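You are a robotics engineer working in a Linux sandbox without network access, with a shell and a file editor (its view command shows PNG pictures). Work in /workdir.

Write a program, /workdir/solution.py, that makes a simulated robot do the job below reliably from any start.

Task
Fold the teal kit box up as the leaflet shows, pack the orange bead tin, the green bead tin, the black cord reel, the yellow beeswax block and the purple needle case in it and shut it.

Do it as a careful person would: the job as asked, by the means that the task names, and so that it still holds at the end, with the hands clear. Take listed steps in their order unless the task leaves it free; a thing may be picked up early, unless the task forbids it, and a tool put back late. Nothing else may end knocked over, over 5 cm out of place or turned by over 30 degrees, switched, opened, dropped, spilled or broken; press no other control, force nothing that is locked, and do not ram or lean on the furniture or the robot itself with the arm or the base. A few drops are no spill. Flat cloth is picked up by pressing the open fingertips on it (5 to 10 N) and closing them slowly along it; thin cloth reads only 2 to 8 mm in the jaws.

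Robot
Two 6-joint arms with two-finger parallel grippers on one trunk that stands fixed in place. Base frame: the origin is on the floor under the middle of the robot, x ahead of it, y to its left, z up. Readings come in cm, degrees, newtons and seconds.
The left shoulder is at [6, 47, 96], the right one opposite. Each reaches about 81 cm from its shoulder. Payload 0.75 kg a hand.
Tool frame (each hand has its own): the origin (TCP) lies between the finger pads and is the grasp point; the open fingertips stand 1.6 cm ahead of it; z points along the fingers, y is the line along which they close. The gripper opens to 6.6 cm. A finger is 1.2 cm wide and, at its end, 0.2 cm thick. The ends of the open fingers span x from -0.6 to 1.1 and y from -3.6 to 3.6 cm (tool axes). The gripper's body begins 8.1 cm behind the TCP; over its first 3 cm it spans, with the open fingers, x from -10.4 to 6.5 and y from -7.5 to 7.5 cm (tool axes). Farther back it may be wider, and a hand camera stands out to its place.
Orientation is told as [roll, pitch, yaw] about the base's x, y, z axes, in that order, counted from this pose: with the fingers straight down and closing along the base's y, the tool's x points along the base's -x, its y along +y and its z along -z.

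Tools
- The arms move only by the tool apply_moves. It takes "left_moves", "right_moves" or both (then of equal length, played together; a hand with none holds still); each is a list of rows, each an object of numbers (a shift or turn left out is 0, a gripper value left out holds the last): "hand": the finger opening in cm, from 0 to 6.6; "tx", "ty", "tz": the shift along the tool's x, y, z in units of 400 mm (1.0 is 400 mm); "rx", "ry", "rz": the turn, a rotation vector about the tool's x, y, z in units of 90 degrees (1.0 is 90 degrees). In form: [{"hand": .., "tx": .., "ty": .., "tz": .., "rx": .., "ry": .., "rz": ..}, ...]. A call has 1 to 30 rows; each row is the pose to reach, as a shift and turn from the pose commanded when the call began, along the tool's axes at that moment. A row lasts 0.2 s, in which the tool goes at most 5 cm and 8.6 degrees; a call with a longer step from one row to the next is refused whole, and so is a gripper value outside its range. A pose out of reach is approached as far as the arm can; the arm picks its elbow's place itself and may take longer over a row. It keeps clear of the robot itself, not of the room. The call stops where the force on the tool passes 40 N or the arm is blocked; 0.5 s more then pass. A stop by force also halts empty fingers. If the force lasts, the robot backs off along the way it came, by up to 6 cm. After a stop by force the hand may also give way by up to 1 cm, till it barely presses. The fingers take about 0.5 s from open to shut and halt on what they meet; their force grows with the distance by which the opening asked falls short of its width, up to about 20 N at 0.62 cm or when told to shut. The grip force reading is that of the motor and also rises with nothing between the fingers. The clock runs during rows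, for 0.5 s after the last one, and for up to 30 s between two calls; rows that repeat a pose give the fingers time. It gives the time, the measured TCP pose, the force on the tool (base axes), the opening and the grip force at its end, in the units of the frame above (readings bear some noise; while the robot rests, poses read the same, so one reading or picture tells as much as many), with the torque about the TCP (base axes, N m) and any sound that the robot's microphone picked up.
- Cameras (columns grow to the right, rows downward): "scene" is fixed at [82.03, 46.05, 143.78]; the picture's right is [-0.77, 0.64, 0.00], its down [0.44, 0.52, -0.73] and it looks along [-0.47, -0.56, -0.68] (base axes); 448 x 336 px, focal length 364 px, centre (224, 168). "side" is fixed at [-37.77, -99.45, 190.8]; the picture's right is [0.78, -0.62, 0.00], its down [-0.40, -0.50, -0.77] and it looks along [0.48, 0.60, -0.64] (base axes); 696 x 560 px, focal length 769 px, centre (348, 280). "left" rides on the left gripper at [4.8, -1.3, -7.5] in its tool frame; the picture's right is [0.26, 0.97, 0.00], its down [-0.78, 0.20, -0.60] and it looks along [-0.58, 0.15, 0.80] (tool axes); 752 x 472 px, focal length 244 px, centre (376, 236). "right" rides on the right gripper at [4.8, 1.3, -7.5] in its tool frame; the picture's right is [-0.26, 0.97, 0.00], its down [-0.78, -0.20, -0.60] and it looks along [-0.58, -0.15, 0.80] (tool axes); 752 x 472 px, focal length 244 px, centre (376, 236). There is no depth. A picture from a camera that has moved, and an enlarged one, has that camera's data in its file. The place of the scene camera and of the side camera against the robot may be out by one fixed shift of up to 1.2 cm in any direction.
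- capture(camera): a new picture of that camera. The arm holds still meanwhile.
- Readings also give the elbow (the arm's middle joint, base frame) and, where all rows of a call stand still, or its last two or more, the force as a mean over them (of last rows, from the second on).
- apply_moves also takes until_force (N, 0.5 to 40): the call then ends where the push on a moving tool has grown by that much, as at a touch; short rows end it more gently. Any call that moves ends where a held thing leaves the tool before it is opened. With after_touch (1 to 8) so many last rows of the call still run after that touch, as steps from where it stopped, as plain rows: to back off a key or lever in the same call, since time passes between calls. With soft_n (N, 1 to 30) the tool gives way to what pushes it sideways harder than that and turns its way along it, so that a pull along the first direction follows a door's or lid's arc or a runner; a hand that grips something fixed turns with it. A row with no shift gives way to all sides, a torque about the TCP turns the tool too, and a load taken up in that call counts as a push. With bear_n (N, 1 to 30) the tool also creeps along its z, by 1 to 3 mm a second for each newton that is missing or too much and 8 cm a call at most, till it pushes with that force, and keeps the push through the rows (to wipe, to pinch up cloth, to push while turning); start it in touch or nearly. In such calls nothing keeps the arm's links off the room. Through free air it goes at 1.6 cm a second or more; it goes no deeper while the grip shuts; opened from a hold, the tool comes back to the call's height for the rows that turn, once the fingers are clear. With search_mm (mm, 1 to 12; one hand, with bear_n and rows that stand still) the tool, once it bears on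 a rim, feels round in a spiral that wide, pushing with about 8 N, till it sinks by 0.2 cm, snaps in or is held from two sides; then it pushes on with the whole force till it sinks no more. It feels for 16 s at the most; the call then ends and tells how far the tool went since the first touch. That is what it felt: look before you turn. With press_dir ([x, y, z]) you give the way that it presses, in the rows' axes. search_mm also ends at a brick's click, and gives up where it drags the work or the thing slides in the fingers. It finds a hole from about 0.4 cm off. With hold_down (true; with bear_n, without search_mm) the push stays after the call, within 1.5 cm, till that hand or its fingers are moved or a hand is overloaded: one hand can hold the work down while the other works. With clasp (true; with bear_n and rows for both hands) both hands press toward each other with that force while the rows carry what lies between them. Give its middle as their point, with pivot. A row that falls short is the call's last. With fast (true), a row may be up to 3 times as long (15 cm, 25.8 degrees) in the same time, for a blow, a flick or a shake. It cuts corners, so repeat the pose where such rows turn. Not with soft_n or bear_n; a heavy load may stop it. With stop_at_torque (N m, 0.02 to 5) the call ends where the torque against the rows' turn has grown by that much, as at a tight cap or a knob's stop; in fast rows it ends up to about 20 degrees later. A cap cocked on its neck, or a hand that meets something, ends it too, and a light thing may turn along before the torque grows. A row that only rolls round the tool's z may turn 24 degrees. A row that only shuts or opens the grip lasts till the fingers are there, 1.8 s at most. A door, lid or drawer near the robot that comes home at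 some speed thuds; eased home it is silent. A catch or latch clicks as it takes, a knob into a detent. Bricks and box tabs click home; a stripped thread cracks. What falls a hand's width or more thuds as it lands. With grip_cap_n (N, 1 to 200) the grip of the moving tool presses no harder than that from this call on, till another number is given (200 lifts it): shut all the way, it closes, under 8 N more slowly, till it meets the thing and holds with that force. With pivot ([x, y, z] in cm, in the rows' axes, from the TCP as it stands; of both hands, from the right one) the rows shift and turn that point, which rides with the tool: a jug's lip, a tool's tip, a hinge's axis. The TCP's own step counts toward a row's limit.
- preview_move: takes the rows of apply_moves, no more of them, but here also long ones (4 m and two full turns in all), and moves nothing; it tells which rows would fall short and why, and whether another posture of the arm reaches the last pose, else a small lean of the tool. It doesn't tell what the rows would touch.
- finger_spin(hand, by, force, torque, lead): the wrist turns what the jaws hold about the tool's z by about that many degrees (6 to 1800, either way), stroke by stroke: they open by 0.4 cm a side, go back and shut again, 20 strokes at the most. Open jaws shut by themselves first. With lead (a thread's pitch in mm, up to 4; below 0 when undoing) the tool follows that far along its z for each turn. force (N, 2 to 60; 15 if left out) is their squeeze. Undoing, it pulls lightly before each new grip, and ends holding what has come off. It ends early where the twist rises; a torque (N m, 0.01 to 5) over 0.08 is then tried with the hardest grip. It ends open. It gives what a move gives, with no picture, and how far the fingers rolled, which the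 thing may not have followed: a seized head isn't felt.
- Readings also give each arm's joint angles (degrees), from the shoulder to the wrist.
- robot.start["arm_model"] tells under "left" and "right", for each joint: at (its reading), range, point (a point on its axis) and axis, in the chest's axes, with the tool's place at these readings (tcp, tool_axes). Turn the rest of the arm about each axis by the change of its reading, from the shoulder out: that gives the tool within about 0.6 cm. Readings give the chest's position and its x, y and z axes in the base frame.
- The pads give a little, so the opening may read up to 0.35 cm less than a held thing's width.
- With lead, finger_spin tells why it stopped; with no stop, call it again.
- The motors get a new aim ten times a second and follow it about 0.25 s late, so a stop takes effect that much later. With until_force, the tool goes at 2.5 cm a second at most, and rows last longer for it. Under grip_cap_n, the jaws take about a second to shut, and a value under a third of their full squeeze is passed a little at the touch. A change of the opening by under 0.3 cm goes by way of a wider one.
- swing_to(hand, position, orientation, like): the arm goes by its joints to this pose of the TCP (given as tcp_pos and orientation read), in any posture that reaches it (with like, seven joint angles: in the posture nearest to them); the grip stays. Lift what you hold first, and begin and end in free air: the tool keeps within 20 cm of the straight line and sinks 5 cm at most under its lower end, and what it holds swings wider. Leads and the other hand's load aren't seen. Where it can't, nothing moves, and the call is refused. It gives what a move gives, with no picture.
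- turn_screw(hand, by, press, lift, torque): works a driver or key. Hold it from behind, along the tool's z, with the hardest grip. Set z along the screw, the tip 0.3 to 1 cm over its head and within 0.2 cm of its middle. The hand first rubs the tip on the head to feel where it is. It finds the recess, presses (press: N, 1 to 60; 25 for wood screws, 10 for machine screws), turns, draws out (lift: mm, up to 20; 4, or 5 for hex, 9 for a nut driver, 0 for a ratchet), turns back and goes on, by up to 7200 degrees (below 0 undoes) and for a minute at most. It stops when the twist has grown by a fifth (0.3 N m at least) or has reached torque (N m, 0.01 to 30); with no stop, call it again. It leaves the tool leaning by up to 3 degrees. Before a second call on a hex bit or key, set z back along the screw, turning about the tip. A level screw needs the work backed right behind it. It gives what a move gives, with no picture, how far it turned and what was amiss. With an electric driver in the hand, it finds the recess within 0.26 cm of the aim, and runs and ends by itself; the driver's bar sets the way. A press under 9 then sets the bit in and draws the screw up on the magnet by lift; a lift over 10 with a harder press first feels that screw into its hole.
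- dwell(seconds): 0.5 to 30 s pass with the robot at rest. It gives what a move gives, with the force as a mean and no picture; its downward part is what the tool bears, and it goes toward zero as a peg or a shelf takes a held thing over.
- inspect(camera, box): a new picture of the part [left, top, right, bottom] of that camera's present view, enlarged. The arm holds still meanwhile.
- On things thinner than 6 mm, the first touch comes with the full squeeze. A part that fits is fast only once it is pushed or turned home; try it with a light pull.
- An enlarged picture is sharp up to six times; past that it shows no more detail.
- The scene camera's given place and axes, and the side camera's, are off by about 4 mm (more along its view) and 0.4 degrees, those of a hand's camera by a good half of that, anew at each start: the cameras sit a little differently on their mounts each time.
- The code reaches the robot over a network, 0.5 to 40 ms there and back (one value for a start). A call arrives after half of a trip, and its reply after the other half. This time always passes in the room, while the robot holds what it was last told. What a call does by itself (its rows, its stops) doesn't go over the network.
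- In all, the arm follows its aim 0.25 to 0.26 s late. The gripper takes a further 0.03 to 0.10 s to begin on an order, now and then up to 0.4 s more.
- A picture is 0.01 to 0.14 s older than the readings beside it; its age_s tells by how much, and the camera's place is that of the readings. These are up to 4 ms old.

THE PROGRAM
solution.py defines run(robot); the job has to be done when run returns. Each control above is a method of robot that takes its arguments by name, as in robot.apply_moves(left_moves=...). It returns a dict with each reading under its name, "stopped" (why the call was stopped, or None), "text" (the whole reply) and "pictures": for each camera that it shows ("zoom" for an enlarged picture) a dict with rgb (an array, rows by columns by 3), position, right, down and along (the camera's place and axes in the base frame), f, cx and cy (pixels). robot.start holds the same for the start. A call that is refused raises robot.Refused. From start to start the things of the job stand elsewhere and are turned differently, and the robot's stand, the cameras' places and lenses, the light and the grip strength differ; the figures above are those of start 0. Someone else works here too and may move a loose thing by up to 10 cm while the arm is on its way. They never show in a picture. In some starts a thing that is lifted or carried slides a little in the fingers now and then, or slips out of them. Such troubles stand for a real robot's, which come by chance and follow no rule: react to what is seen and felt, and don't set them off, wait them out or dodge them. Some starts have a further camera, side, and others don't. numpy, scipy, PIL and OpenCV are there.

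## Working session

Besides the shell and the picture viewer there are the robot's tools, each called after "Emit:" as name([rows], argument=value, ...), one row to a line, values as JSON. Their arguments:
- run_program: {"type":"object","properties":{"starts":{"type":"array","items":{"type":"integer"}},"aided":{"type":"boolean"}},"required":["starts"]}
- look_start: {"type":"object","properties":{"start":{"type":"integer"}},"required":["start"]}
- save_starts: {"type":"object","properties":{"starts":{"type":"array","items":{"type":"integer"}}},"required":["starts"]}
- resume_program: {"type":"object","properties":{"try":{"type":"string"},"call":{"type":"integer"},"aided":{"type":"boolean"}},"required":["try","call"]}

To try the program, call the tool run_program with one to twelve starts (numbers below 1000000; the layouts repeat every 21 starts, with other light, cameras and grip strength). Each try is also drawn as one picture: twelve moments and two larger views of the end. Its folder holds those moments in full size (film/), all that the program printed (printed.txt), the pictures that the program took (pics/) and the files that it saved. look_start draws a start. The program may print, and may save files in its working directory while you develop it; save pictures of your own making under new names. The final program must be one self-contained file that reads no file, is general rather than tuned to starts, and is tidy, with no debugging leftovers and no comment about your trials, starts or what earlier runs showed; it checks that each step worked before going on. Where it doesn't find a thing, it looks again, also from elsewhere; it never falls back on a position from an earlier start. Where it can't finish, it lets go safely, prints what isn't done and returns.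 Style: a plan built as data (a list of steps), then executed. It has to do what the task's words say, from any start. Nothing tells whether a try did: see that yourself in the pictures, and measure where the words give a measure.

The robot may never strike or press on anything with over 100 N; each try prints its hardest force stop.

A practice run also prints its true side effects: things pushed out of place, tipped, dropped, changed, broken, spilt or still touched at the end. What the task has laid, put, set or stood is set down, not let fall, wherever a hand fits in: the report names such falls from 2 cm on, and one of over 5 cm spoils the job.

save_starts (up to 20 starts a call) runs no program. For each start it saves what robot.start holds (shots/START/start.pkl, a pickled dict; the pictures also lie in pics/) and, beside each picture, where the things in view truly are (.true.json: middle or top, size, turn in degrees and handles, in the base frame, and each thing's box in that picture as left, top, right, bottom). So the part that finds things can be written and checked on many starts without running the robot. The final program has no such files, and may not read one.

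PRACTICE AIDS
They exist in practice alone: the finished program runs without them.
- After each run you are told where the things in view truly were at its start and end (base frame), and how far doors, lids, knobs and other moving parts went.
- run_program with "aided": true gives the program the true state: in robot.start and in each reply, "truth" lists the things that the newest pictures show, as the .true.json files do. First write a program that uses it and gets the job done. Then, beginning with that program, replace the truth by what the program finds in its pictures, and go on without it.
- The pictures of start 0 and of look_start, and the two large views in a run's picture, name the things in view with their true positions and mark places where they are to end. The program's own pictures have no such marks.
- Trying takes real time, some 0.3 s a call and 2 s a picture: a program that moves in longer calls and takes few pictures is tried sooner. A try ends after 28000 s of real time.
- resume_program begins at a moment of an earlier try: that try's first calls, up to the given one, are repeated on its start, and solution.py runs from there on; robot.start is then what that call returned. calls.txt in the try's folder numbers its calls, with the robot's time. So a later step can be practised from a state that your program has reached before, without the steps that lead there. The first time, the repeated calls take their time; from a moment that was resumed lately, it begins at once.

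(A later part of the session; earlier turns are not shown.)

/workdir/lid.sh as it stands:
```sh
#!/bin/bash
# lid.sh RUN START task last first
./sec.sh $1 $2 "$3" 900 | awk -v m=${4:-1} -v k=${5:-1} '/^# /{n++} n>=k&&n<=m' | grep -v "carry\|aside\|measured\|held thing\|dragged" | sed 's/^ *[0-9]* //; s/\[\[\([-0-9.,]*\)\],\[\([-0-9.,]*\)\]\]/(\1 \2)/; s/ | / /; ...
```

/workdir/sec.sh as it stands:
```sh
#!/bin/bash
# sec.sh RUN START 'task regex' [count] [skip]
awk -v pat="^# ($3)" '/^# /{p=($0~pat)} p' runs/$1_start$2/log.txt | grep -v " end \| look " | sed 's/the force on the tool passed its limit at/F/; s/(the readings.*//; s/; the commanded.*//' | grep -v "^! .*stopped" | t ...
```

```bash
cd /workdir && ls runs | tail -40 | tr '\n' ' '; for d in runs/09[0-3]_start*; do l=$(grep -a -A12 '^# back wall' $d/log.txt | grep -a -m1 raised | cut -c1-140); l2=$(grep -a -A40 '^# back wall' $d/log.txt | grep -a -m1 '= tru' | cut -c1-140); [ -n "$l2" ] && echo "$d $l2"; done
```

```text
090_start2 090_start3 090_start4 090_start5 090_start6 090_start7 090_start9 091_start0 091_start1 091_start10 091_start12 091_start13 091_start14 091_start2 091_start3 091_start4 091_start5 091_start6 091_start8 092_start11 092_start15 092_start16 092_start17 092_start23 092_start26 092_start4 092_start7 092_start9 093_start17 093_start9 094_start0 094_start1 094_start11 094_start15 094_start16 094_start17 094_start2 094_start5 094_start6 094_start7 runs/090_start0 = tru FW89 WT93 IW86 BW41 FL52 LS90 LF90 LB86 LW100 RS90 RF90 RB85 RW98 @33.5,19.5,-1 t0
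runs/090_start1 = tru FW89 WT80 IW99 BW41 FL51 LS89 LF90 LB87 LW99 RS89 RF90 RB86 RW98 @37.0,6.2,-41 t0
runs/090_start2 = tru FW89 WT83 IW96 BW42 LID2 FL48 LS89 LF90 LB85 LW99 RS89 RF90 RB88 RW95 @35.2,15.4,-9 t0
runs/090_start3 = tru FW89 WT83 IW96 BW41 FL52 LS89 LF90 LB86 LW100 RS89 RF90 RB86 RW98 @35.8,6.2,-40 t0
runs/090_start4 = tru FW89 WT95 IW84 BW30 LID13 FL50 LS90 LF90 LB84 LW99 RS90 RF90 RB85 RW97 @35.5,13.2,-11 t0
runs/090_start5 = tru FW89 WT95 IW84 BW4 LID38 FL49 LS90 LF90 LB83 LW100 RS90 RF90 RB80 RW97 @36.2,7.3,-40 t0
runs/090_start6 = tru FW89 WT82 IW97 BW41 FL51 LS89 LF90 LB86 LW98 RS89 RF90 RB86 RW98 @36.0,16.1,-1 t0
runs/090_start7 = tru FW89 WT90 IW89 BW38 FL54 LS89 LF90 LB85 LW99 RS89 RF90 RB86 RW98 @42.1,8.5,-21 t0
runs/090_start9 = tru FW89 WT81 IW98 BW41 FL52 LS89 LF90 LB85 LW99 RS89 RF90 RB87 RW98 @38.6,6.5,-39 t0
runs/091_start0 = tru FW89 WT95 IW85 BW25 LID19 FL49 LS90 LF90 LB84 LW99 RS90 RF90 RB87 RW98 @33.6,19.3,-1 t0
runs/091_start1 = tru FW89 WT94 IW85 BW40 FL52 LS90 LF90 LB86 LW99 RS90 RF90 RB87 RW98 @36.4,5.4,-41 t0
runs/091_start10 = tru FW89 WT81 IW98 FL56 LS90 LF90 LB84 LW100 RS89 RF90 RB83 RW99 @58.4,38.9,109 t0
runs/091_start12 = tru FW90 WT74 IW104 FL55 LS88 LF90 LB82 LW98 RS88 RF90 RB86 RW100 @51.3,14.7,30 t0
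runs/091_start13 = tru FW89 WT95 IW84 BW19 LID21 FL50 LS90 LF90 LB85 LW94 RS90 RF90 RB84 RW99 @33.2,11.2,-11 t0
runs/091_start14 = tru FW89 WT95 IW84 BW38 FL54 LS90 LF90 LB86 LW99 RS90 RF90 RB85 RW96 @33.6,3.1,-32 t0
runs/091_start2 = tru FW89 WT82 IW97 BW30 LID18 FL45 LS89 LF90 LB82 LW99 RS90 RF90 RB88 RW103 @37.0,14.9,-9 t0
runs/091_start3 = tru FW89 WT81 IW98 BW40 FL52 LS89 LF90 LB86 LW100 RS90 RF90 RB89 RW96 @35.9,6.4,-40 t0
runs/091_start5 = tru FW89 WT94 IW86 BW38 FL53 LS90 LF90 LB85 LW99 RS90 RF90 RB86 RW98 @35.8,7.2,-40 t0
runs/091_start6 = tru FW89 WT82 IW97 BW39 FL52 LS89 LF90 LB89 LW99 RS89 RF90 RB85 RW103 @35.8,15.9,-1 t0
runs/091_start8 = tru FW89 WT92 IW87 BW38 FL53 LS89 LF90 LB86 LW99 RS89 RF90 RB85 RW98 @33.4,3.3,-31 t0
runs/092_start16 = tru FW89 WT95 IW84 BW38 FL53 LS90 LF90 LB102 LW96 RS90 RF90 RB102 RW100 @35.7,13.5,-11 t0
runs/092_start17 = tru FW89 WT81 IW98 FL68 LS89 LF90 LB102 LW99 RS89 RF90 RB103 RW98 @35.4,8.1,-21 t0
runs/092_start23 = tru FW89 WT81 IW98 FL68 LS89 LF90 LB102 LW100 RS89 RF90 RB103 RW97 @56.7,35.0,111 t0
runs/092_start26 = tru FW89 WT81 IW98 BW41 FL53 LS89 LF90 LB102 LW96 RS89 RF90 RB102 RW100 @34.2,4.2,-30 t0
runs/092_start4 = tru FW89 WT95 IW84 BW39 FL53 LS90 LF90 LB102 LW99 RS90 RF90 RB102 RW97 @35.4,13.3,-11 t0
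runs/092_start7 = tru FW90 WT76 IW102 FL68 LS88 LF90 LB102 LW99 RS88 RF90 RB102 RW97 @59.1,29.6,97 t0
runs/092_start9 = tru FW89 WT81 IW98 BW41 FL53 LS89 LF90 LB102 LW99 RS89 RF90 RB103 RW99 @36.4,4.6,-39 t0grep: runs/093_start17/log.txt: No such file or directory
grep: runs/093_start17/log.txt: No such file or directory
grep: runs/093_start9/log.txt: No such file or directory
grep: runs/093_start9/log.txt: No such file or directory
```

```bash
cd /workdir && sed -n 1,110p src/b_box.py; ls runs/094_start17/ runs/094_start17/film | head -50; ls runs/094_start17/pics | awk -F_ '$1>590 && $1<680' | tr '\n' ' '
```

```text
# ---------------------------------------------------------------- the box model

def rectangle(half, near, far):
    return [(-half, near), (half, near), (half, far), (-half, far)]


def blank_panels():
    """name: (parent, a point of the crease, the direction away from it, outlines) in the flat blank."""
    tabs = [[(s * 3.05, -15.5), (s * 3.25, -15.8), (s * 6.45, -15.8), (s * 6.6, -15.5)] for s in (1, -1)]
    panels = {
        'base': (None, (0, 0), (0, 1), [rectangle(8.65, -6.4, 6.4)]),
        'front wall': ('base', (0, -6.4), (0, -1), [rectangle(8.8, -10.7, -6.4)]),
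        'wall top': ('front wall', (0, -10.7), (0, -1), [rectangle(8.43, -11.35, -10.7)]),
        'inner wall': ('wall top', (0, -11.35), (0, -1),
                       [[(-8.15, -15.5), (8.15, -15.5), (8.42, -11.35), (-8.42, -11.35)]] + tabs),
        'back wall': ('base', (0, 6.4), (0, 1), [rectangle(8.75, 6.4, 10.75)]),
        'lid': ('back wall', (0, 10.75), (0, 1), [rectangle(8.2, 10.75, 22.55)]),
        'flap': ('lid', (0, 22.55), (0, 1), [[(-7.8, 22.55), (7.8, 22.55), (6.6, 26.15), (-6.6, 26.15)]]),
    }
    for name, s in (('left', -1), ('right', 1)):
        for part, parent, point, away, outline in (
                ('side', 'base', (8.65, 0), (1, 0), [(8.65, -6.1), (13, -6.1), (13, 6.15), (8.65, 6.15)]),
                ('front ear', name + ' side', (10.8, -6.1), (0, -1),
                 [(8.95, -6.1), (8.95, -11.65), (11.85, -11.65), (12.85, -9.7), (12.85, -6.1)]),
                ('back ear', name + ' side', (10.8, 6.15), (0, 1),
                 [(8.95, 6.15), (8.95, 11.2), (11.8, 11.2), (12.85, 9.25), (12.85, 6.15)]),
                ('wing', 'lid', (8.2, 18), (1, 0),
                 [(8.2, 11.45), (9.4, 11.9), (10.3, 12.95), (11.75, 15.35), (11.75, 20.65), (8.2, 21.95)])):
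            mirror = np.array([s, 1])
            panels[f'{name} {part}'] = (parent, mirror * point, mirror * away, [mirror * outline])
    return panels


PANELS = blank_panels()
NAMES = list(PANELS)
SLOT = {name: i + 2 for i, name in enumerate(NAMES) if i}  # a state is x, y, yaw and the creases' angles
STATE = len(NAMES) + 2


def blank_shapes():
    """Points along the card's edges, points on its faces, and the planes that bound each piece.

    A plane is its normal, its offset and whether it is teal, as the faces and the creases are.
    """
    edges, faces, planes, owners = [], [], [], []
    for i, (name, (_, _, _, outlines)) in enumerate(PANELS.items()):
        creases = [(point, away) for other, (parent, point, away, _) in PANELS.items() if parent and name in (other, parent)]
        for outline in outlines:
            corners = np.array(outline, float)
            bounds = [(0, 0, 1, CARD, 1), (0, 0, -1, 0, 1)]
            for a, b in zip(corners, np.roll(corners, -1, 0)):
                length = norm(b - a)
                along = (b - a) / length
                out = np.array([along[1], -along[0]])
                out *= np.sign(out @ (a - corners.mean(0)))
                bounds.append((*out, 0, out @ a, any(norm((np.array([a, b]) - point) @ away) < 0.01 for point, away in creases)))
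                if length > 1:
                    edges += [(i, *(a + along * t), z, *along, 0) for z in (0, CARD)
                              for t in np.linspace(0.3, length - 0.3, int(length / 0.55))]
            grid = np.mgrid[-12.6:13:1.4, -15.1:26:1.4].reshape(2, -1).T
            inside = np.all([grid @ bound[:2] < bound[3] for bound in bounds[2:]], 0)
            faces += [(i, *point, CARD / 2) for point in grid[inside]]
            planes.append(bounds + bounds[-1:] * (8 - len(bounds)))
            owners.append(i)
    return np.array(edges), np.array(faces), np.array(planes), np.array(owners)


def carried_by():
    """Entry [i, j] tells whether panel i turns with crease j."""
    table = np.eye(len(NAMES), dtype=bool)
    for i, name in enumerate(NAMES[1:], 1):
        table[i] |= table[NAMES.index(PANELS[name][0])]
    return table


EDGES, FACES, PLANES, PLANE_PANEL = blank_shapes()
EDGE_PANEL = EDGES[:, 0].astype(int)
CARRIED = carried_by()


class Box:
    """The box in one state: where each panel, crease and edge lies."""

    def __init__(self, state):
        self.state = np.array(state, float)
        self.origin, self.axes = on_table(self.state), turn(UP * self.state[2])
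        rots, shifts, pivots, hinges = [self.axes], [self.origin], [self.origin], [UP]
        for name in NAMES[1:]:
            parent, point, away, _ = PANELS[name]
            rot, shift = rots[NAMES.index(parent)], shifts[NAMES.index(parent)]
            point = np.array([*point, CARD / 2])
            pivots.append(shift + rot @ point)
            hinges.append(rot @ [away[1], -away[0], 0])
            rots.append(turn(hinges[-1] * self[name]) @ rot)
            shifts.append(pivots[-1] - rots[-1] @ point)
        self.rots, self.shifts, self.pivots, self.hinges = map(np.array, (rots, shifts, pivots, hinges))

    def __getitem__(self, name):
        return self.state[SLOT[name]]

    def folded(self, angles):
        state = self.state.copy()
        for name, angle in angles.items():
            state[SLOT[name]] = angle
        return Box(state)

    @property
    def place(self):
        return self.state[:3]
runs/094_start17/:
calls.txt
ck_120.pkl
ck_131.pkl
ck_141.pkl
ck_153.pkl
ck_166.pkl
ck_175.pkl
ck_184.pkl
ck_194.pkl
ck_212.pkl
ck_233.pkl
ck_250.pkl
ck_262.pkl
ck_333.pkl
ck_379.pkl
ck_389.pkl
ck_401.pkl
ck_42.pkl
ck_434.pkl
ck_450.pkl
ck_462.pkl
ck_484.pkl
ck_494.pkl
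ck_506.pkl
ck_524.pkl
ck_555.pkl
ck_565.pkl
ck_624.pkl
ck_645.pkl
ck_66.pkl
ck_663.pkl
ck_684.pkl
ck_699.pkl
ck_721.pkl
ck_741.pkl
ck_76.pkl
ck_792.pkl
ck_847.pkl
ck_88.pkl
ck_895.pkl
ck_941.pkl
ck_979.pkl
film
film.png
log.txt
map.png
pics
printed.txt
r1007.png
608_zoom.json 608_zoom.png 610_zoom.json 610_zoom.png 621_zoom.json 621_zoom.png 623_left.json 623_left.png 639_left.json 639_left.png 658_zoom.json 658_zoom.png 660_zoom.json 660_zoom.png 679_zoom.json 679_zoom.png 
```

```bash
cd /workdir && cat dev/extra.py; cat dev/harness.py
```

```text
_n2=Job.note
def _note2(s,*v):
    if v[0] in('over','pressed') or v[0]=='lead' and v[1] in(126,168):
        r=s.robot.capture(camera='right'); cv2.imwrite('r%d.png'%s.robot.n,r['pictures']['right']['rgb'][::,::,::-1])
    if v[0]=='swept':
        v=(*v,_true(s.robot,['left side','right side']).split('@')[0])
    _n2(s,*v)
Job.note=_note2


# ---- development harness
import time as _time, pickle as _pickle, base64 as _b64, traceback as _tb, zlib as _zlib
SHORT=dict(zip(NAMES[1:],'FW WT IW BW LID FL LS LF LB LW RS RF RB RW'.split()))
def _f(v):
    if isinstance(v,np.ndarray): return str(np.round(v,2).tolist()).replace(' ','')
    return '%.2f'%v if isinstance(v,(float,np.floating)) else str(v)
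class Spy:
    def __init__(s,r): s.r,s.start,s.Refused,s.n,s.T,s.t,s.pics=r,r.start,r.Refused,CALL0[0],{},r.start.get('time',0),0; s.eat(r.start)
    def eat(s,rep):
        s.t=rep.get('time',s.t)
        for t in rep.get('truth',[]): s.T[t['name'].replace('teal kit box ','').replace('lid wing','wing').replace('lid flap','flap')]=t
    def __getattr__(s,name):
        def f(**k):
            s.n+=1; rep=getattr(s.r,name)(**k); s.eat(rep)
            if rep.get('stopped'): LOG.append('  STOP '+rep['stopped'][:130])
            if rep.get('heard'): LOG.append('  heard '+str(rep['heard']))
            return rep
        return f
LOG=[]; CALL0=[0]
def _true(spy,names=None):
    T=spy.T
    if 'teal kit box' not in T: return ''
    b=T['teal kit box']; return ' '.join('%s%.0f'%(v,T[k]['now']) for k,v in SHORT.items() if k in T and (k in names if names else abs(T[k]['now'])>1))+' @%.1f,%.1f,%.0f t%.0f'%(*b['centre'][:2],b['yaw'],b['tilt'])
def _note(s,*v):
    a=s.active; names=list(getattr(s,'cur',Task).outcome)
    if names and names[0] in('wall top','front wall'): names=['front wall','wall top','inner wall']
    if names and names[0] in('back wall',): names=['back wall','lid','flap']
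    LOG.append('  %d %s w%.2f g%.0f F%.0f/%.0f | %s'%(s.robot.n,' '.join(map(_f,v)),a.width,a.squeeze,a.reply[a.side+'_contact_force'][2],a.reply[('left','right')[a.side=='left']+'_contact_force'][2],_true(s.robot,names or ['x'])))
    open('log.txt','w').write('\n'.join(LOG))
Job.note=_note
def _state(job,plan):
    return dict(err=[a.errors for a in job.arms],box=job.box.state,things={t.name:p for t,p in job.things.items()},parked=job.parked,rightmost=job.room.rightmost,
        clutter=_zlib.compress(np.packbits(job.room.to_clutter==0).tobytes()),edge=job.room.far_edge[0].astype(np.float16),table=job.room.table.astype(np.float16),step=len(plan),mount=[a.mount for a in job.arms],sent=[tuple(a.sent) for a in job.arms])
def _restore(job,plan,c):
    for a,e,m,sent in zip(job.arms,c['err'],c['mount'],c['sent']): a.errors=e; a.mount=m; a.take_stock(); a.sent=Way(*sent)
    job.box=Box(c['box']); job.things={t:c['things'][t.name] for t in THINGS}; job.parked=c['parked']; job.room.rightmost=c['rightmost']
    m=np.unpackbits(np.frombuffer(_zlib.decompress(c['clutter']),np.uint8))[:MAP_SHAPE[0]*MAP_SHAPE[1]].reshape(MAP_SHAPE)>0
    job.room.to_clutter=ndimage.distance_transform_edt(~m)*MAP_CELL; job.room.far_edge=np.tile(c['edge'].astype(float),(MAP_SHAPE[0],1)); job.room.table=c['table'].astype(float); job.room.usable=job.room.to_clutter>1.5
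    del plan[:len(plan)-c['step']]
_attempt=Job.attempt
def _att(job,tasks):
    job.cur=tasks[0]; LOG.append('# %s call %d t=%.0f'%(tasks[0].name,job.robot.n,job.robot.t))
    open('ck_%d.pkl'%job.robot.n,'wb').write(_pickle.dumps(_state(job,job.plan)))
    try: _attempt(job,tasks)
    finally:
        LOG.append('= est '+' '.join('%s%.0f'%(v,job.box[k]) for k,v in SHORT.items() if abs(job.box[k])>1)+' @%.1f,%.1f,%.0f'%tuple(job.box.place)); LOG.append('= tru '+_true(job.robot))
        SUM.append(SHORT.get(tasks[0].name,tasks[0].name.split()[0])+('%.0f'%job.box[tasks[0].name] if tasks[0].name in SHORT else '+' if tasks[0].done(job) else '-')); job.note('end')
    if _time.time()-T0>LIMIT: raise Trouble('dev time limit')
Job.attempt=_att
SUM=[]; T0=_time.time()
def print(*a): LOG.append('! '+' '.join(map(str,a))[:300]); SUM.append('!')
def run(robot):
    import builtins
    CK=None
    if robot.start.get('time',0)>5:
        CALL0[0],CK=CKS[min(CKS,key=lambda T:abs(T-robot.start['time']))]
        c=_pickle.loads(_b64.b64decode(CK)); robot.start['pictures']={s:dict(position=ZERO,right=X,down=Y,along=UP) for s in SHOULDER}
    job,plan=Job(Spy(robot)),make_plan(); job.plan=plan
    try:
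        if CK: _restore(job,plan,c)
        else:
            job.survey(); T=job.robot.T
            LOG.append('survey '+_f(job.box.place)+' '+_true(job.robot)+' '+' '.join(_f(p[:2]-T[t.name]['centre'][:2]) for t,p in job.things.items() if t.name in T))
            cv2.imwrite('map.png',(np.exp(TopView(job.views,MAP_POINTS,job.room.bare(job.box)).light)*120*(1+0*MAP_POINTS[...,0])+100*(job.room.to_clutter==0))[::-1,::-1].clip(0,255).astype(np.uint8))
        while plan and len(make_plan())-len(plan)<STOP:
            job.carry_out(plan[0][1],[t for _,ts in plan[1:] for t in ts]); plan.pop(0)
        open('ck_%d.pkl'%job.robot.n,'wb').write(_pickle.dumps(_state(job,plan))); LOG.append('# fin call %d t=%.0f'%(job.robot.n,job.robot.t))
    except Trouble as e: LOG.append('TROUBLE %s'%e); SUM.append('TROUBLE %s'%str(e)[:80]); job.let_go()
    except Exception: LOG.append(_tb.format_exc()); SUM.append('CRASH '+_tb.format_exc()[-200:])
    open('log.txt','w').write('\n'.join(LOG))
    builtins.print(*SUM,'| calls',job.robot.n,'t %.0f real %.0f cpu %.0f'%(job.robot.t,_time.time()-T0,_time.process_time()))
```

```bash
cd /workdir && ./lid.sh 094 15 'lid' 5 | grep -v "^hold\|^route\|est" | cut -c1-120; ./lid.sh 094 16 'lid' 1 | cut -c1-120
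```

```text
# lid call 774 t=1297
over (-3.2,17.5 1.5,13.0) w6.6 g0 F-0/18 BW29 LID32 FL51 @34.4,15.7,0
bend (-1.0,16.7 1.5,13.6) w4.0 g0 F-5/18 BW29 LID33 FL66 @34.3,15.7,0
bend (-1.4,16.2 1.5,13.4) w4.0 g0 F-5/18 BW29 LID34 FL77 @34.4,15.7,0
bend (-1.4,15.6 1.4,13.5) w3.6 g0 F-2/17 BW29 LID35 FL88 @34.4,15.7,0
bend (-1.4,15.1 1.3,13.5) w3.2 g1 F4/18 BW29 LID37 FL96 @34.4,15.7,0
bend (-1.1,14.5 1.3,13.1) w2.8 g1 F5/18 BW29 LID41 FL108 @34.4,15.7,0
bend (-0.6,14.1 1.7,12.7) w2.7 g1 F4/18 BW29 LID42 FL118 @34.4,15.7,0
lead 126 (-7.7,11.7 -5.2,11.8) w2.4 g2 F3/18 BW29 LID53 FL113 @34.3,15.7,0
lead 144 (-9.8,9.1 -7.5,9.9) w2.4 g4 F7/17 BW29 LID65 FL110 @34.4,15.7,0
lead 158 (-10.5,6.9 -8.5,8.2) w2.4 g0 F-1/0 BW29 LID74 FL73 @34.5,17.4,0
! lid: the lid doesn't follow the fingers
= tru BW45 LID40 FL71 LS91 LF90 LB94 LW96 RS92 RF90 RB96 RW96 @34.5,16.7,3
# lid call 833 t=1380
over (-2.0,16.6 2.7,12.1) w6.6 g0 F1/20 BW45 LID41 FL71 @34.4,15.5,-1
bend (-0.5,15.6 2.4,12.8) w4.0 g1 F-3/19 BW45 LID47 FL76 @34.4,15.5,-1
bend (-0.6,15.1 2.5,12.6) w4.0 g0 F-3/19 BW45 LID47 FL86 @34.4,15.5,-1
bend (-0.5,14.5 2.4,12.5) w3.6 g1 F-3/18 BW45 LID52 FL94 @34.4,15.5,-1
bend (-0.5,14.1 2.2,12.4) w3.2 g1 F3/18 BW45 LID55 FL98 @34.4,15.5,-1
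bend (-0.1,13.4 2.2,12.0) w2.7 g0 F3/20 BW45 LID62 FL111 @34.4,15.5,-1
bend (0.4,13.1 2.4,11.9) w2.3 g3 F5/19 BW45 LID63 FL122 @34.4,15.5,-1
lead 126 (-6.2,11.5 -3.8,11.6) w2.4 g1 F2/19 BW45 LID66 FL114 @34.4,15.5,0
lead 144 (-10.5,8.6 -8.2,9.4) w2.4 g2 F-0/20 BW45 LID66 FL98 @34.4,15.6,-1
! lid: the lid doesn't follow the fingers
= tru BW46 LID40 FL72 LS92 LF90 LB100 LW100 RS92 RF90 RB100 RW94 @34.2,15.8,1
# lid call 891 t=1457
over (-2.3,16.8 2.4,12.2) w6.6 g0 F3/18 BW45 LID42 FL72 @34.2,15.6,0
bend (-0.5,15.4 2.5,12.8) w4.0 g0 F-5/19 BW45 LID48 FL79 @34.2,15.6,0
bend (-0.6,14.9 2.4,12.6) w3.8 g2 F-2/20 BW45 LID50 FL87 @34.2,15.6,0
bend (-0.5,14.4 2.4,12.4) w3.6 g0 F-0/19 BW45 LID52 FL96 @34.2,15.6,0
bend (-0.3,13.8 2.4,12.2) w3.2 g1 F2/19 BW45 LID57 FL102 @34.2,15.6,0
bend (-0.1,13.4 2.2,12.0) w2.8 g1 F4/19 BW45 LID61 FL110 @34.2,15.6,0
bend (0.2,13.1 2.3,11.9) w2.4 g2 F6/19 BW45 LID64 FL117 @34.2,15.6,0
lead 126 (-6.3,11.4 -4.0,11.5) w2.3 g4 F2/18 BW45 LID66 FL117 @34.2,15.6,0
lead 144 (-9.4,9.0 -6.6,10.1) w3.0 g0 F5/20 BW45 LID64 FL110 @34.2,15.6,1
! lid: the lid doesn't follow the fingers
= tru BW46 LID40 FL72 LS92 LF90 LB103 LW96 RS90 RF90 RB100 RW94 @34.2,16.0,2
# lid call 934 t=1516
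over (-2.2,16.9 2.5,12.3) w6.6 g0 F1/20 BW45 LID42 FL72 @34.2,15.8,1
bend (-0.5,15.5 2.5,12.8) w4.0 g0 F-4/20 BW45 LID48 FL78 @34.2,15.8,1
bend (-0.5,14.9 2.3,12.8) w3.6 g0 F0/20 BW45 LID50 FL87 @34.2,15.8,1
bend (-0.5,14.5 2.4,12.5) w3.6 g0 F1/20 BW45 LID52 FL94 @34.2,15.8,1
bend (-0.3,13.7 2.4,12.0) w3.2 g0 F2/19 BW45 LID59 FL104 @34.2,15.8,1
bend (-0.1,13.3 2.3,11.9) w2.8 g1 F4/19 BW45 LID61 FL113 @34.2,15.8,1
bend (0.1,13.1 2.4,11.7) w2.6 g1 F4/19 BW45 LID64 FL116 @34.3,15.8,1
lead 126 (-6.2,11.5 -4.0,11.5) w2.1 g5 F2/18 BW45 LID66 FL119 @34.3,15.8,2
lead 144 (-8.9,9.5 -6.5,10.4) w2.5 g14 F26/19 BW45 LID63 FL114 @34.3,15.7,2
! lid: the lid doesn't follow the fingers
= tru BW46 LID40 FL75 LS92 LF90 LB95 LW94 RS92 RF90 RB95 RW96 @35.0,12.7,11
# lid call 982 t=1585
over (-2.5,16.9 2.2,12.4) w6.6 g0 F2/19 BW46 LID42 FL75 @34.4,15.6,-1
bend (-0.7,15.5 2.3,12.9) w4.0 g0 F-5/19 BW46 LID47 FL79 @34.4,15.6,-1
bend (-0.7,15.0 2.1,12.9) w3.6 g0 F-0/19 BW46 LID48 FL87 @34.4,15.6,-1
bend (-0.8,14.3 2.2,12.3) w3.6 g0 F1/17 BW46 LID51 FL98 @34.4,15.6,-1
bend (-0.6,13.7 2.1,12.1) w3.2 g1 F2/19 BW46 LID58 FL106 @34.4,15.6,-1
bend (-0.4,13.4 2.2,11.9) w3.0 g0 F3/18 BW46 LID56 FL115 @34.4,15.6,-1
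bend (-0.0,13.2 2.1,11.9) w2.4 g2 F0/19 BW46 LID54 FL129 @34.4,15.6,-1
lead 126 (-6.5,11.7 -4.0,11.7) w2.4 g2 F2/18 BW46 LID62 FL112 @34.4,15.6,-1
lead 144 (-9.2,9.3 -6.9,10.1) w2.4 g2 F4/21 BW46 LID64 FL115 @34.5,15.6,0
lead 158 (-10.5,6.6 -8.5,7.9) w2.4 g2 F2/-4 BW46 LID74 FL114 @34.4,15.8,0
lead 168 (-10.6,4.8 -8.9,6.4) w2.4 g2 F2/-3 BW46 LID82 FL112 @34.5,16.0,-1
home (-11.9,4.7 -9.1,5.6) w2.9 g0 F-2/-4 BW46 LID87 FL90 @34.4,16.0,0
home (-12.8,5.0 -9.2,5.1) w3.6 g0 F-4/-2 BW46 LID89 FL89 @34.4,15.9,0
home (-12.8,5.3 -9.3,4.5) w3.6 g0 F-3/-3 BW46 LID93 FL86 @34.4,15.9,0
pressed (-12.6,4.7 -9.1,4.0) w3.6 g0 F2/-2 BW46 LID96 FL84 @34.4,15.9,0
= tru BW87 LID96 FL84 LS92 LF90 LB91 LW97 RS92 RF90 RB91 RW95 @34.4,15.9,0
# lid call 758 t=1246
hold [-0.1,0.0,-0.4] 21.3 w3.5 g0 F21/1 BW37 LID-0 FL53 @35.8,12.3,-10
over (-4.8,18.3 -0.1,13.7) w6.6 g0 F4/20 BW37 LID6 FL54 @35.8,12.3,-10
bend (-2.6,16.9 -0.0,13.9) w4.0 g1 F-5/20 BW37 LID6 FL75 @35.8,12.3,-10
bend (-3.0,16.6 -0.1,13.9) w4.0 g0 F-4/20 BW37 LID7 FL82 @35.8,12.3,-10
bend (-3.1,16.0 -0.1,14.0) w3.6 g0 F-2/20 BW37 LID8 FL93 @35.8,12.3,-10
bend (-2.9,15.6 -0.3,14.0) w3.0 g0 F0/19 BW37 LID8 FL103 @35.8,12.3,-10
bend (-2.8,15.4 -0.3,14.0) w2.8 g2 F4/19 BW37 LID8 FL107 @35.8,12.3,-10
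bend (-2.2,15.1 -0.2,13.9) w2.4 g1 F6/19 BW37 LID8 FL120 @35.8,12.3,-10
lead 126 (-7.6,11.9 -5.2,12.0) w2.4 g2 F4/18 BW37 LID33 FL129 @35.8,12.3,-10
lead 144 (-9.4,9.0 -7.0,9.8) w2.5 g2 F1/20 BW37 LID58 FL129 @35.8,12.3,-10
lead 158 (-10.4,6.5 -8.3,7.9) w2.5 g3 F4/-4 BW37 LID70 FL128 @35.7,12.3,-10
lead 168 (-10.7,4.7 -8.9,6.5) w2.5 g4 F3/-4 BW37 LID79 FL128 @35.7,12.4,-10
home (-11.8,4.7 -9.0,5.5) w2.9 g1 F-2/-4 BW37 LID88 FL90 @35.8,12.4,-10
home (-12.4,5.0 -8.8,5.1) w3.6 g0 F-3/-3 BW37 LID90 FL89 @35.8,12.4,-10
home (-12.8,5.3 -9.3,4.5) w3.6 g0 F-2/-4 BW37 LID94 FL86 @35.8,12.3,-10
pressed (-12.7,4.8 -9.2,4.1) w3.5 g0 F5/-3 BW37 LID96 FL84 @35.8,12.3,-10
= est BW87 LID93 FL86 LS90 LF90 LB103 LW98 RS90 RF90 RB103 RW99 @35.9,12.5,-10
= tru BW87 LID96 FL84 LS90 LF90 LB89 LW97 RS90 RF90 RB89 RW99 @35.7,12.4,-10
```

```bash
cd /workdir && sed -n 150,349p src/a_core.py
```

```text
        return self._replace(force=force)

    def opened(self, grip):
        return self._replace(grip=grip)

    def placed(self, place):
        """This waypoint when what it belongs to is moved from the origin to (x, y, yaw)."""
        axes = turn(UP * place[2])
        return self._replace(point=axes @ self.point + [place[0], place[1], 0], rot=axes @ self.rot)


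def between(first, last, step, angle):
    """Evenly spaced waypoints that lead from one to another."""
    start = first.tcp + first.rot @ last.tip
    spin = turn_between(first.rot, last.rot)
    count = int(np.ceil(max(norm(last.point - start) / step, norm(spin) / angle,
                            norm(last.force - first.force) / 6, 0.5)))
    return [Way(start + (last.point - start) * t, first.rot @ turn(spin * t), last.tip, last.grip,
                first.force + (last.force - first.force) * t)
            for t in np.arange(1, count + 1) / count]


class Arm:
    """One arm, driven in true coordinates: zero errors, sag, friction and give are allowed for."""

    def __init__(self, robot, side):
        self.robot, self.side, self.reply = robot, side, robot.start
        self.signs = np.array([-1, 1, 1, -1, 1, -1]) if side == 'left' else np.ones(6)
        self.errors = np.zeros(12)  # six joint zeros, then the camera's shift and turn
        self.heard, self.grip, self.other = [], WIDE, None
        tcp, rot = self.read_pose()
        picture = robot.start['pictures'][side]
        self.mount = rot.T @ (picture['position'] - tcp), rot.T @ camera_axes(picture)
        self.take_stock()

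    def read_pose(self):
        angles = self.reply[self.side + '_orientation']
        rot = Rotation.from_euler('xyz', angles, degrees=True).as_matrix() @ FINGERS_DOWN
        return np.array(self.reply[self.side + '_tcp_pos']), rot

    @property
    def joints(self):
        return inverse(self.side, *self.read_pose())[0] + self.errors[:6]

    @property
    def width(self):
        return self.reply[self.side + '_gripper_width']

    @property
    def squeeze(self):
        return self.reply[self.side + '_gripper_force']

    @property
    def load(self):
        return self.reply[self.side + '_contact_force'][2]

    def where(self, tip=TIPS):
        """The waypoint at which the tool really is."""
        tcp, rot = forward(self.side, self.joints)[:2]
        return Way(tcp + rot @ tip, rot, tip)

    def take_stock(self):
        """Starts anew from the measured pose, as the robot does after a stop."""
        self.way, self.goal, self.sent = self.where(), self.joints, Way(*self.read_pose(), ZERO)
        self.sliding, self.trim = np.zeros(6), np.zeros(6)

    def command(self, way, follow=True):
        """The pose to order so that the tool comes to rest at this waypoint."""
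        q = inverse(self.side, way.tcp, way.rot)[0] + self.trim
        _, rot, points, axes = forward(self.side, q)
        torque = np.sum(axes * np.cross(way.point - points, way.force), 1) / 100
        if follow:
            self.sliding = np.clip(self.sliding + wrap(np.degrees(q - self.goal)) / 0.15, -1, 1)
            if norm(way.force) > 1:
                self.sliding[1:3] = np.clip(torque[1:3] / 0.6, -1, 1)
        self.goal = q
        masses = ((0.8, (points[1] + points[2]) / 2, 2), (0.7, 0.45 * points[2] + 0.55 * points[3], 3),
                  (0.75, points[3] + rot @ [-1, 0, 7], 6))
        weight = sum(mass * np.sum(axes * np.cross(centre - points, -UP), 1) * (np.arange(6) < carriers)
                     for mass, centre, carriers in masses) * 0.0981
        order = (q - self.errors[:6] + JOINT_FRICTION * self.sliding - JOINT_SAG * weight
                 + torque / JOINT_STIFFNESS)
        return Way(*forward(self.side, order)[:2], ZERO, way.grip)

    def call(self, name, **arguments):
        self.reply = getattr(self.robot, name)(**arguments)
        self.heard.append(str(self.reply.get('heard')))
        return self.reply['stopped']

    def swing(self, way):
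        """Goes by the joints to a waypoint in free air."""
        self.goal, self.trim = self.joints, np.zeros(6)
        order = self.command(way)
        angles = Rotation.from_matrix(order.rot @ FINGERS_DOWN).as_euler('xyz', degrees=True)
        like = np.degrees(np.insert(self.goal * self.signs, 2, 0))
        try:
            stopped = self.call('swing_to', hand=self.side, position=order.point.tolist(),
                                orientation=angles.tolist(), like=like.tolist())
        except self.robot.Refused as refusal:
            self.take_stock()
            raise Trouble(f'the {self.side} arm finds no way: {refusal}')
        self.way, self.sent = way, order
        if stopped:
            self.take_stock()
            raise Trouble(stopped)

    def send(self, orders, **options):
        """Plays ordered poses as rows; a stop because the jaws lost touch is no mishap."""
        steps, last = [], self.sent
        for order in orders:
            steps += between(last, order, 4.7, 8.2)
            last = order
        while steps:
            rows, batch, steps = [], steps[:30], steps[30:]
            for order in batch:
                shift = self.sent.rot.T @ (order.point - self.sent.point) / 40
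                spin = turn_between(self.sent.rot, order.rot) / 90
                rows.append(dict(zip(('tx', 'ty', 'tz', 'rx', 'ry', 'rz'), map(float, (*shift, *spin)))))
                if order.grip is not None and abs(order.grip - self.grip) > 0.34 * (0 < order.grip < WIDE):
                    self.grip = rows[-1]['hand'] = float(np.clip(order.grip, 0, WIDE))
            if 'bear_n' in options:
                options.update(press_dir=(self.sent.rot.T @ -UP).tolist(), hold_down=True)
            stopped = self.call('apply_moves', **{self.side + '_moves': rows}, **options)
            self.sent = batch[-1]
            if stopped:
                row, load = re.search(r'row (\d+)', stopped), self.other.load
                self.grip, self.other.reply = np.inf, self.reply
                if not (row and 'held thing' in stopped):
                    self.take_stock()
                    self.other.take_stock()
                    raise Trouble(stopped)
                self.other.press_again(load)
                self.sent, rest = Way(*self.read_pose(), ZERO), batch[int(row[1]) - 1:] + steps
                if 'bear_n' in options:
                    rest = [order.shifted(UP * (self.sent.point - rest[0].point)[2]) for order in rest + rest[-1:] * 3]
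                steps = between(self.sent, rest[0], 4.7, 8.2) + rest[1:]

    def press_again(self, load):
        """Takes up its push again after a stop of the other arm has ended it."""
        self.sent = Way(*self.read_pose(), ZERO)
        for count in range(2 * (norm(self.way.force) > 1)):
            if count and self.load > load - 3:
                break
            self.sent = self.sent.shifted(UP * count * min(1.5, (load - self.load) / 7))
            self.send([self.command(self.way, False)] * 2)

    def spread(self, ways, step, angle):
        path = []
        for way in ways:
            path += between(path[-1] if path else self.way, way, step, angle)
        return path

    def move(self, *ways, hold=0, step=2.5, angle=6, **options):
        """Follows waypoints in straight lines and stays for `hold` more rows."""
        path = self.spread(ways, step, angle)
        orders = [self.command(way) for way in path]
        self.way = path[-1]
        self.send(orders + orders[-1:] * hold, **options)

    def bear(self, *ways, press, pull=ZERO, hold=0, **options):
        """Follows waypoints while the robot keeps the tool pressed down with a set force."""
        before, force = self.way.force, pull - UP * press
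        path = self.spread([way.pushing(before) for way in ways], 3, 6)
        path += path[-1:] * hold
        orders = []
        for i, way in enumerate(path):
            plain = self.command(way, False)
            order = self.command(way.pushing(before + (force - before) * min(1, (i + 1) / min(3, len(path)))), False)
            orders.append(order.shifted(UP * (plain.point - order.point + (plain.rot - order.rot) @ way.tip)[2]))
        self.send(orders, bear_n=press, **options)
        last = path[-1]
        self.way = last.shifted(UP * (self.where(last.tip).point - last.point)[2]).pushing(force)
        self.sent = self.command(self.way)

    def settle(self, *ways, within=0.1, tries=3, **options):
        """Moves to a waypoint, then corrects what the readings show to be left over."""
        self.move(*ways, hold=1, **options)
        way = self.way
        for _ in range(tries):
            if norm(way.point - self.where(way.tip).point) < within:
                break
            left_over = inverse(self.side, way.tcp, way.rot)[0] - self.joints
            self.trim = np.clip(self.trim + 0.8 * left_over, -0.05, 0.05)
            self.move(way, hold=1)

    def rise(self, height):
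        """Lets go, lifts the fingertips to this height over the table and opens the hand."""
        way = self.way.pushing(ZERO).opened(min(WIDE, self.width + 0.9))
        lift = max(0, TABLE + height - way.point[2])
        self.move(way, way.shifted(UP * lift * 0.7), way.shifted(UP * lift).opened(WIDE),
                  step=3, hold=1, grip_cap_n=200)

    def wait(self, seconds):
        self.call('dwell', seconds=seconds)


def camera_axes(picture):
    axes = np.column_stack([picture['right'], picture['down'], picture['along']])
    return Rotation.from_matrix(axes).as_matrix()
```

```bash
cd /workdir && ./sec.sh 094 11 'wall top' 900 | grep -a "^#\|shut\|tilt\|tru\|STOP\|!" | sed 's/^ *[0-9]* //' | cut -c1-130 | awk '/^#/{n++} n<=4||n>=13'; for s in 0 1 2 5 6 7 15 16 17; do echo "== $s";  ./sec.sh 094 $s 'wall top' 900 | grep -a "^#\|shut\|tilt\|STOP" | awk '/^#/{n++} n<=1' | grep -v '^#' | sed 's/^ *[0-9]* //' | cut -c1-100; done
```

```text
# wall top call 219 t=434
shut [[-2.44,0.29],[4.01,0.04]] w6.46 g11 F23/0 | FW-0 WT0 IW-0 @34.8,30.4,19 t0
tilt [[-2.45,0.27],[3.63,1.83]] w6.28 g12 F24/1 | FW-0 WT13 IW12 @34.8,30.4,19 t0
shut [[-2.43,0.26],[3.95,0.02]] w6.39 g12 F20/0 | FW-0 WT0 IW-0 @34.8,30.4,19 t0
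tilt [[-2.25,0.39],[1.5,3.69]] w4.99 g0 F29/0 | FW-0 WT3 IW-2 @34.9,30.3,19 t0
= tru WT3 IW-2 LS84 LF75 LB73 RS76 RF75 RB77 @34.9,30.3,19 t0
# wall top call 251 t=498
shut [[-2.45,0.27],[4.09,0.05]] w6.54 g12 F21/-0 | FW-0 WT4 IW-1 @34.6,31.0,19 t0
tilt [[-2.43,0.31],[3.72,1.92]] w6.36 g10 F25/-1 | FW-0 WT17 IW11 @34.6,31.0,19 t0
shut [[-1.35,0.44],[3.97,0.26]] w5.33 g1 F23/0 | FW-0 WT2 IW-2 @34.6,31.1,19 t0
tilt [[-1.25,0.36],[2.38,3.71]] w4.94 g0 F32/0 | FW-0 WT4 IW-2 @34.6,31.1,19 t0
= tru WT4 IW-2 LS84 LF75 LB73 RS76 RF75 RB77 @34.5,31.1,19 t0
# wall top call 271 t=537
shut [[-2.44,0.25],[4.11,-0.01]] w6.55 g12 F22/0 | FW-0 WT3 IW-1 @34.3,31.7,18 t0
tilt [[-2.44,0.26],[3.72,1.84]] w6.36 g10 F25/0 | FW-0 WT17 IW11 @34.3,31.7,18 t0
shut [[-1.39,0.38],[3.91,0.25]] w5.31 g1 F25/0 | FW-0 WT2 IW-2 @34.2,31.8,18 t0
tilt [[-1.32,0.36],[2.3,3.69]] w4.92 g0 F34/-0 | FW-0 WT4 IW-2 @34.2,31.8,18 t0
= tru WT4 IW-2 LS84 LF75 LB73 RS76 RF75 RB77 @34.2,31.8,18 t0
# wall top call 294 t=580
shut [[-2.4,0.27],[4.12,0.01]] w6.53 g12 F22/-0 | FW-0 WT3 IW-1 @33.9,32.4,18 t0
tilt [[-2.37,0.27],[3.76,1.86]] w6.34 g12 F25/-0 | FW-0 WT17 IW11 @33.9,32.4,18 t0
shut [[-1.38,0.39],[3.93,0.27]] w5.31 g0 F24/0 | FW-0 WT2 IW-2 @33.8,32.6,18 t0
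tilt [[-1.34,0.36],[2.31,3.72]] w4.96 g0 F33/-0 | FW-0 WT4 IW-2 @33.8,32.6,18 t0
= tru WT4 IW-2 LS84 LF75 LB73 RS76 RF75 RB77 @33.8,32.6,18 t0
# wall top call 497 t=966
shut [[-2.38,0.22],[4.16,0.02]] w6.54 g12 F20/-0 | FW-0 WT4 IW-1 @34.2,37.6,18 t0
tilt [[-2.36,0.25],[3.8,1.83]] w6.36 g10 F22/0 | FW-0 WT17 IW11 @34.2,37.6,18 t0
shut [[-1.37,0.41],[4.01,0.23]] w5.38 g2 F23/0 | FW-0 WT2 IW-2 @34.2,37.7,18 t0
tilt [[-1.26,0.34],[2.38,3.71]] w4.96 g0 F32/-0 | FW-0 WT4 IW-2 @34.2,37.7,18 t0
= tru WT4 IW-2 LS83 LF75 LB72 RS82 RF75 RB77 @34.1,37.7,18 t0
# wall top call 517 t=1006
shut [[-2.21,0.23],[4.09,-0.02]] w6.31 g13 F22/-1 | FW-0 WT4 IW-1 @33.8,38.4,18 t0
tilt [[-2.21,0.24],[3.75,1.78]] w6.15 g10 F24/0 | FW-0 WT16 IW11 @33.8,38.4,18 t0
shut [[-2.11,0.22],[4.16,-0.01]] w6.28 g12 F21/0 | FW-0 WT4 IW-0 @33.9,38.3,18 t0
tilt [[-1.15,0.3],[2.52,3.63]] w4.96 g0 F32/0 | FW-1 WT10 IW0 @33.5,39.1,17 t0
= tru WT12 LS83 LF75 LB72 RS82 RF75 RB77 @33.5,39.1,17 t0
== 0
shut [[-1.94,0.21],[4.07,-0.0]] w6.02 g12 F20/0 | FW-0 WT1 IW0 @39.5,13.0,140 t0
tilt [[-1.92,0.23],[3.77,1.72]] w5.88 g10 F24/1 | FW-0 WT12 IW12 @39.5,13.0,140 t0
shut [[-1.68,0.22],[4.3,-0.06]] w5.98 g11 F21/0 | FW-0 WT1 IW-0 @39.6,13.2,140 t0
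tilt [[-1.61,0.29],[2.04,3.59]] w4.93 g0 F31/0 | FW-0 WT12 IW-1 @39.6,13.2,140 t0
== 1
shut [[-2.23,0.24],[3.87,0.01]] w6.11 g11 F19/-1 | FW-0 WT1 IW0 @40.1,13.1,140 t0
tilt [[-2.19,0.24],[3.6,1.75]] w5.98 g11 F24/0 | FW-0 WT12 IW12 @40.1,13.1,140 t0
shut [[-1.98,0.24],[4.07,-0.03]] w6.06 g10 F22/0 | FW-0 WT1 IW-0 @40.1,13.3,140 t0
tilt [[-1.75,0.31],[2.15,3.87]] w5.28 g0 F31/0 | FW-0 WT12 IW-1 @40.1,13.3,140 t0
== 2
shut [[-1.81,0.14],[4.49,-0.09]] w6.30 g10 F14/-0 | FW-0 WT1 IW-0 @45.1,26.8,-146 t0
tilt [[-1.75,0.18],[4.13,1.82]] w6.11 g10 F24/1 | FW-0 WT13 IW13 @45.1,26.8,-146 t0
shut [[-1.3,0.13],[4.98,-0.14]] w6.28 g10 F18/0 | FW-0 WT1 IW-1 @44.7,27.1,-146 t0
STOP stopped in row 22 (left hand): F 40 N 
== 5
shut [[-2.22,0.16],[3.97,-0.08]] w6.20 g11 F18/0 | FW-0 WT0 IW0 @36.3,17.0,150 t0
tilt [[-2.19,0.17],[3.69,1.68]] w6.08 g10 F24/0 | FW-0 WT12 IW12 @36.3,17.0,150 t0
shut [[-1.93,0.12],[4.26,-0.16]] w6.20 g11 F20/-0 | FW-0 WT1 IW-0 @36.3,17.3,150 t0
STOP stopped in row 24 (left hand): F 40 N 
== 6
shut [[-1.87,0.12],[3.89,-0.13]] w5.77 g10 F23/0 | FW-0 WT1 IW0 @41.9,21.3,-41 t0
tilt [[-1.83,0.14],[3.63,1.56]] w5.64 g11 F24/0 | FW-0 WT12 IW11 @41.9,21.3,-41 t0
shut [[-1.47,0.12],[4.3,-0.14]] w5.77 g9 F20/0 | FW-0 WT1 IW-1 @41.6,21.0,-41 t0
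tilt [[-1.39,0.24],[2.4,3.65]] w5.10 g0 F30/-0 | FW-0 WT9 IW-1 @41.6,21.0,-41 t0
== 7
shut [[-2.06,0.16],[4.07,-0.09]] w6.14 g13 F18/1 | FW-0 WT0 IW-0 @44.3,23.0,-31 t0
tilt [[-2.05,0.15],[3.77,1.67]] w6.02 g12 F22/0 | FW-0 WT12 IW12 @44.3,23.0,-31 t0
shut [[-1.8,0.16],[4.34,-0.09]] w6.14 g12 F21/-0 | FW-0 WT1 IW-0 @44.1,22.8,-31 t0
tilt [[-1.34,0.26],[2.36,3.61]] w4.99 g0 F28/-0 | FW-0 WT14 IW-1 @44.1,22.8,-31 t0
== 15
shut [[-2.24,0.07],[4.07,-0.17]] w6.32 g10 F18/0 | FW-0 WT0 IW-0 @44.0,23.0,-30 t0
tilt [[-2.21,0.09],[3.74,1.63]] w6.15 g9 F24/-0 | FW-0 WT12 IW12 @44.0,23.0,-30 t0
shut [[-1.94,0.09],[4.31,-0.15]] w6.26 g9 F21/1 | FW-0 WT0 IW-0 @43.9,22.8,-30 t0
tilt [[-1.03,0.18],[2.7,3.61]] w5.07 g0 F31/0 | FW-0 WT13 IW-1 @44.1,23.4,-30 t0
== 16
shut [[-2.75,0.11],[3.8,-0.18]] w6.55 g10 F19/1 | FW-0 WT0 IW-0 @41.3,30.2,131 t0
tilt [[-2.71,0.15],[3.48,1.72]] w6.38 g11 F21/0 | FW-0 WT13 IW12 @41.3,30.2,131 t0
shut [[-2.29,0.13],[3.82,-0.16]] w6.12 g10 F19/-0 | FW-0 WT0 IW-0 @41.3,30.2,131 t0
tilt [[-1.46,0.23],[2.23,3.59]] w4.99 g0 F31/0 | FW-2 WT10 IW-1 @40.5,29.6,131 t0
== 17
shut [[-2.01,0.14],[4.49,-0.1]] w6.51 g13 F17/1 | FW-0 WT1 IW0 @44.8,25.1,-38 t0
tilt [[-1.97,0.16],[4.18,1.76]] w6.36 g12 F25/0 | FW-0 WT13 IW13 @44.9,25.1,-39 t0
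shut [[-1.58,0.1],[4.57,-0.18]] w6.16 g12 F22/0 | FW-0 WT1 IW-0 @44.7,25.1,-39 t0
tilt [[-0.42,0.24],[3.16,3.56]] w4.88 g0 F31/0 | FW-0 WT15 IW-0 @44.9,25.4,-39 t0
```

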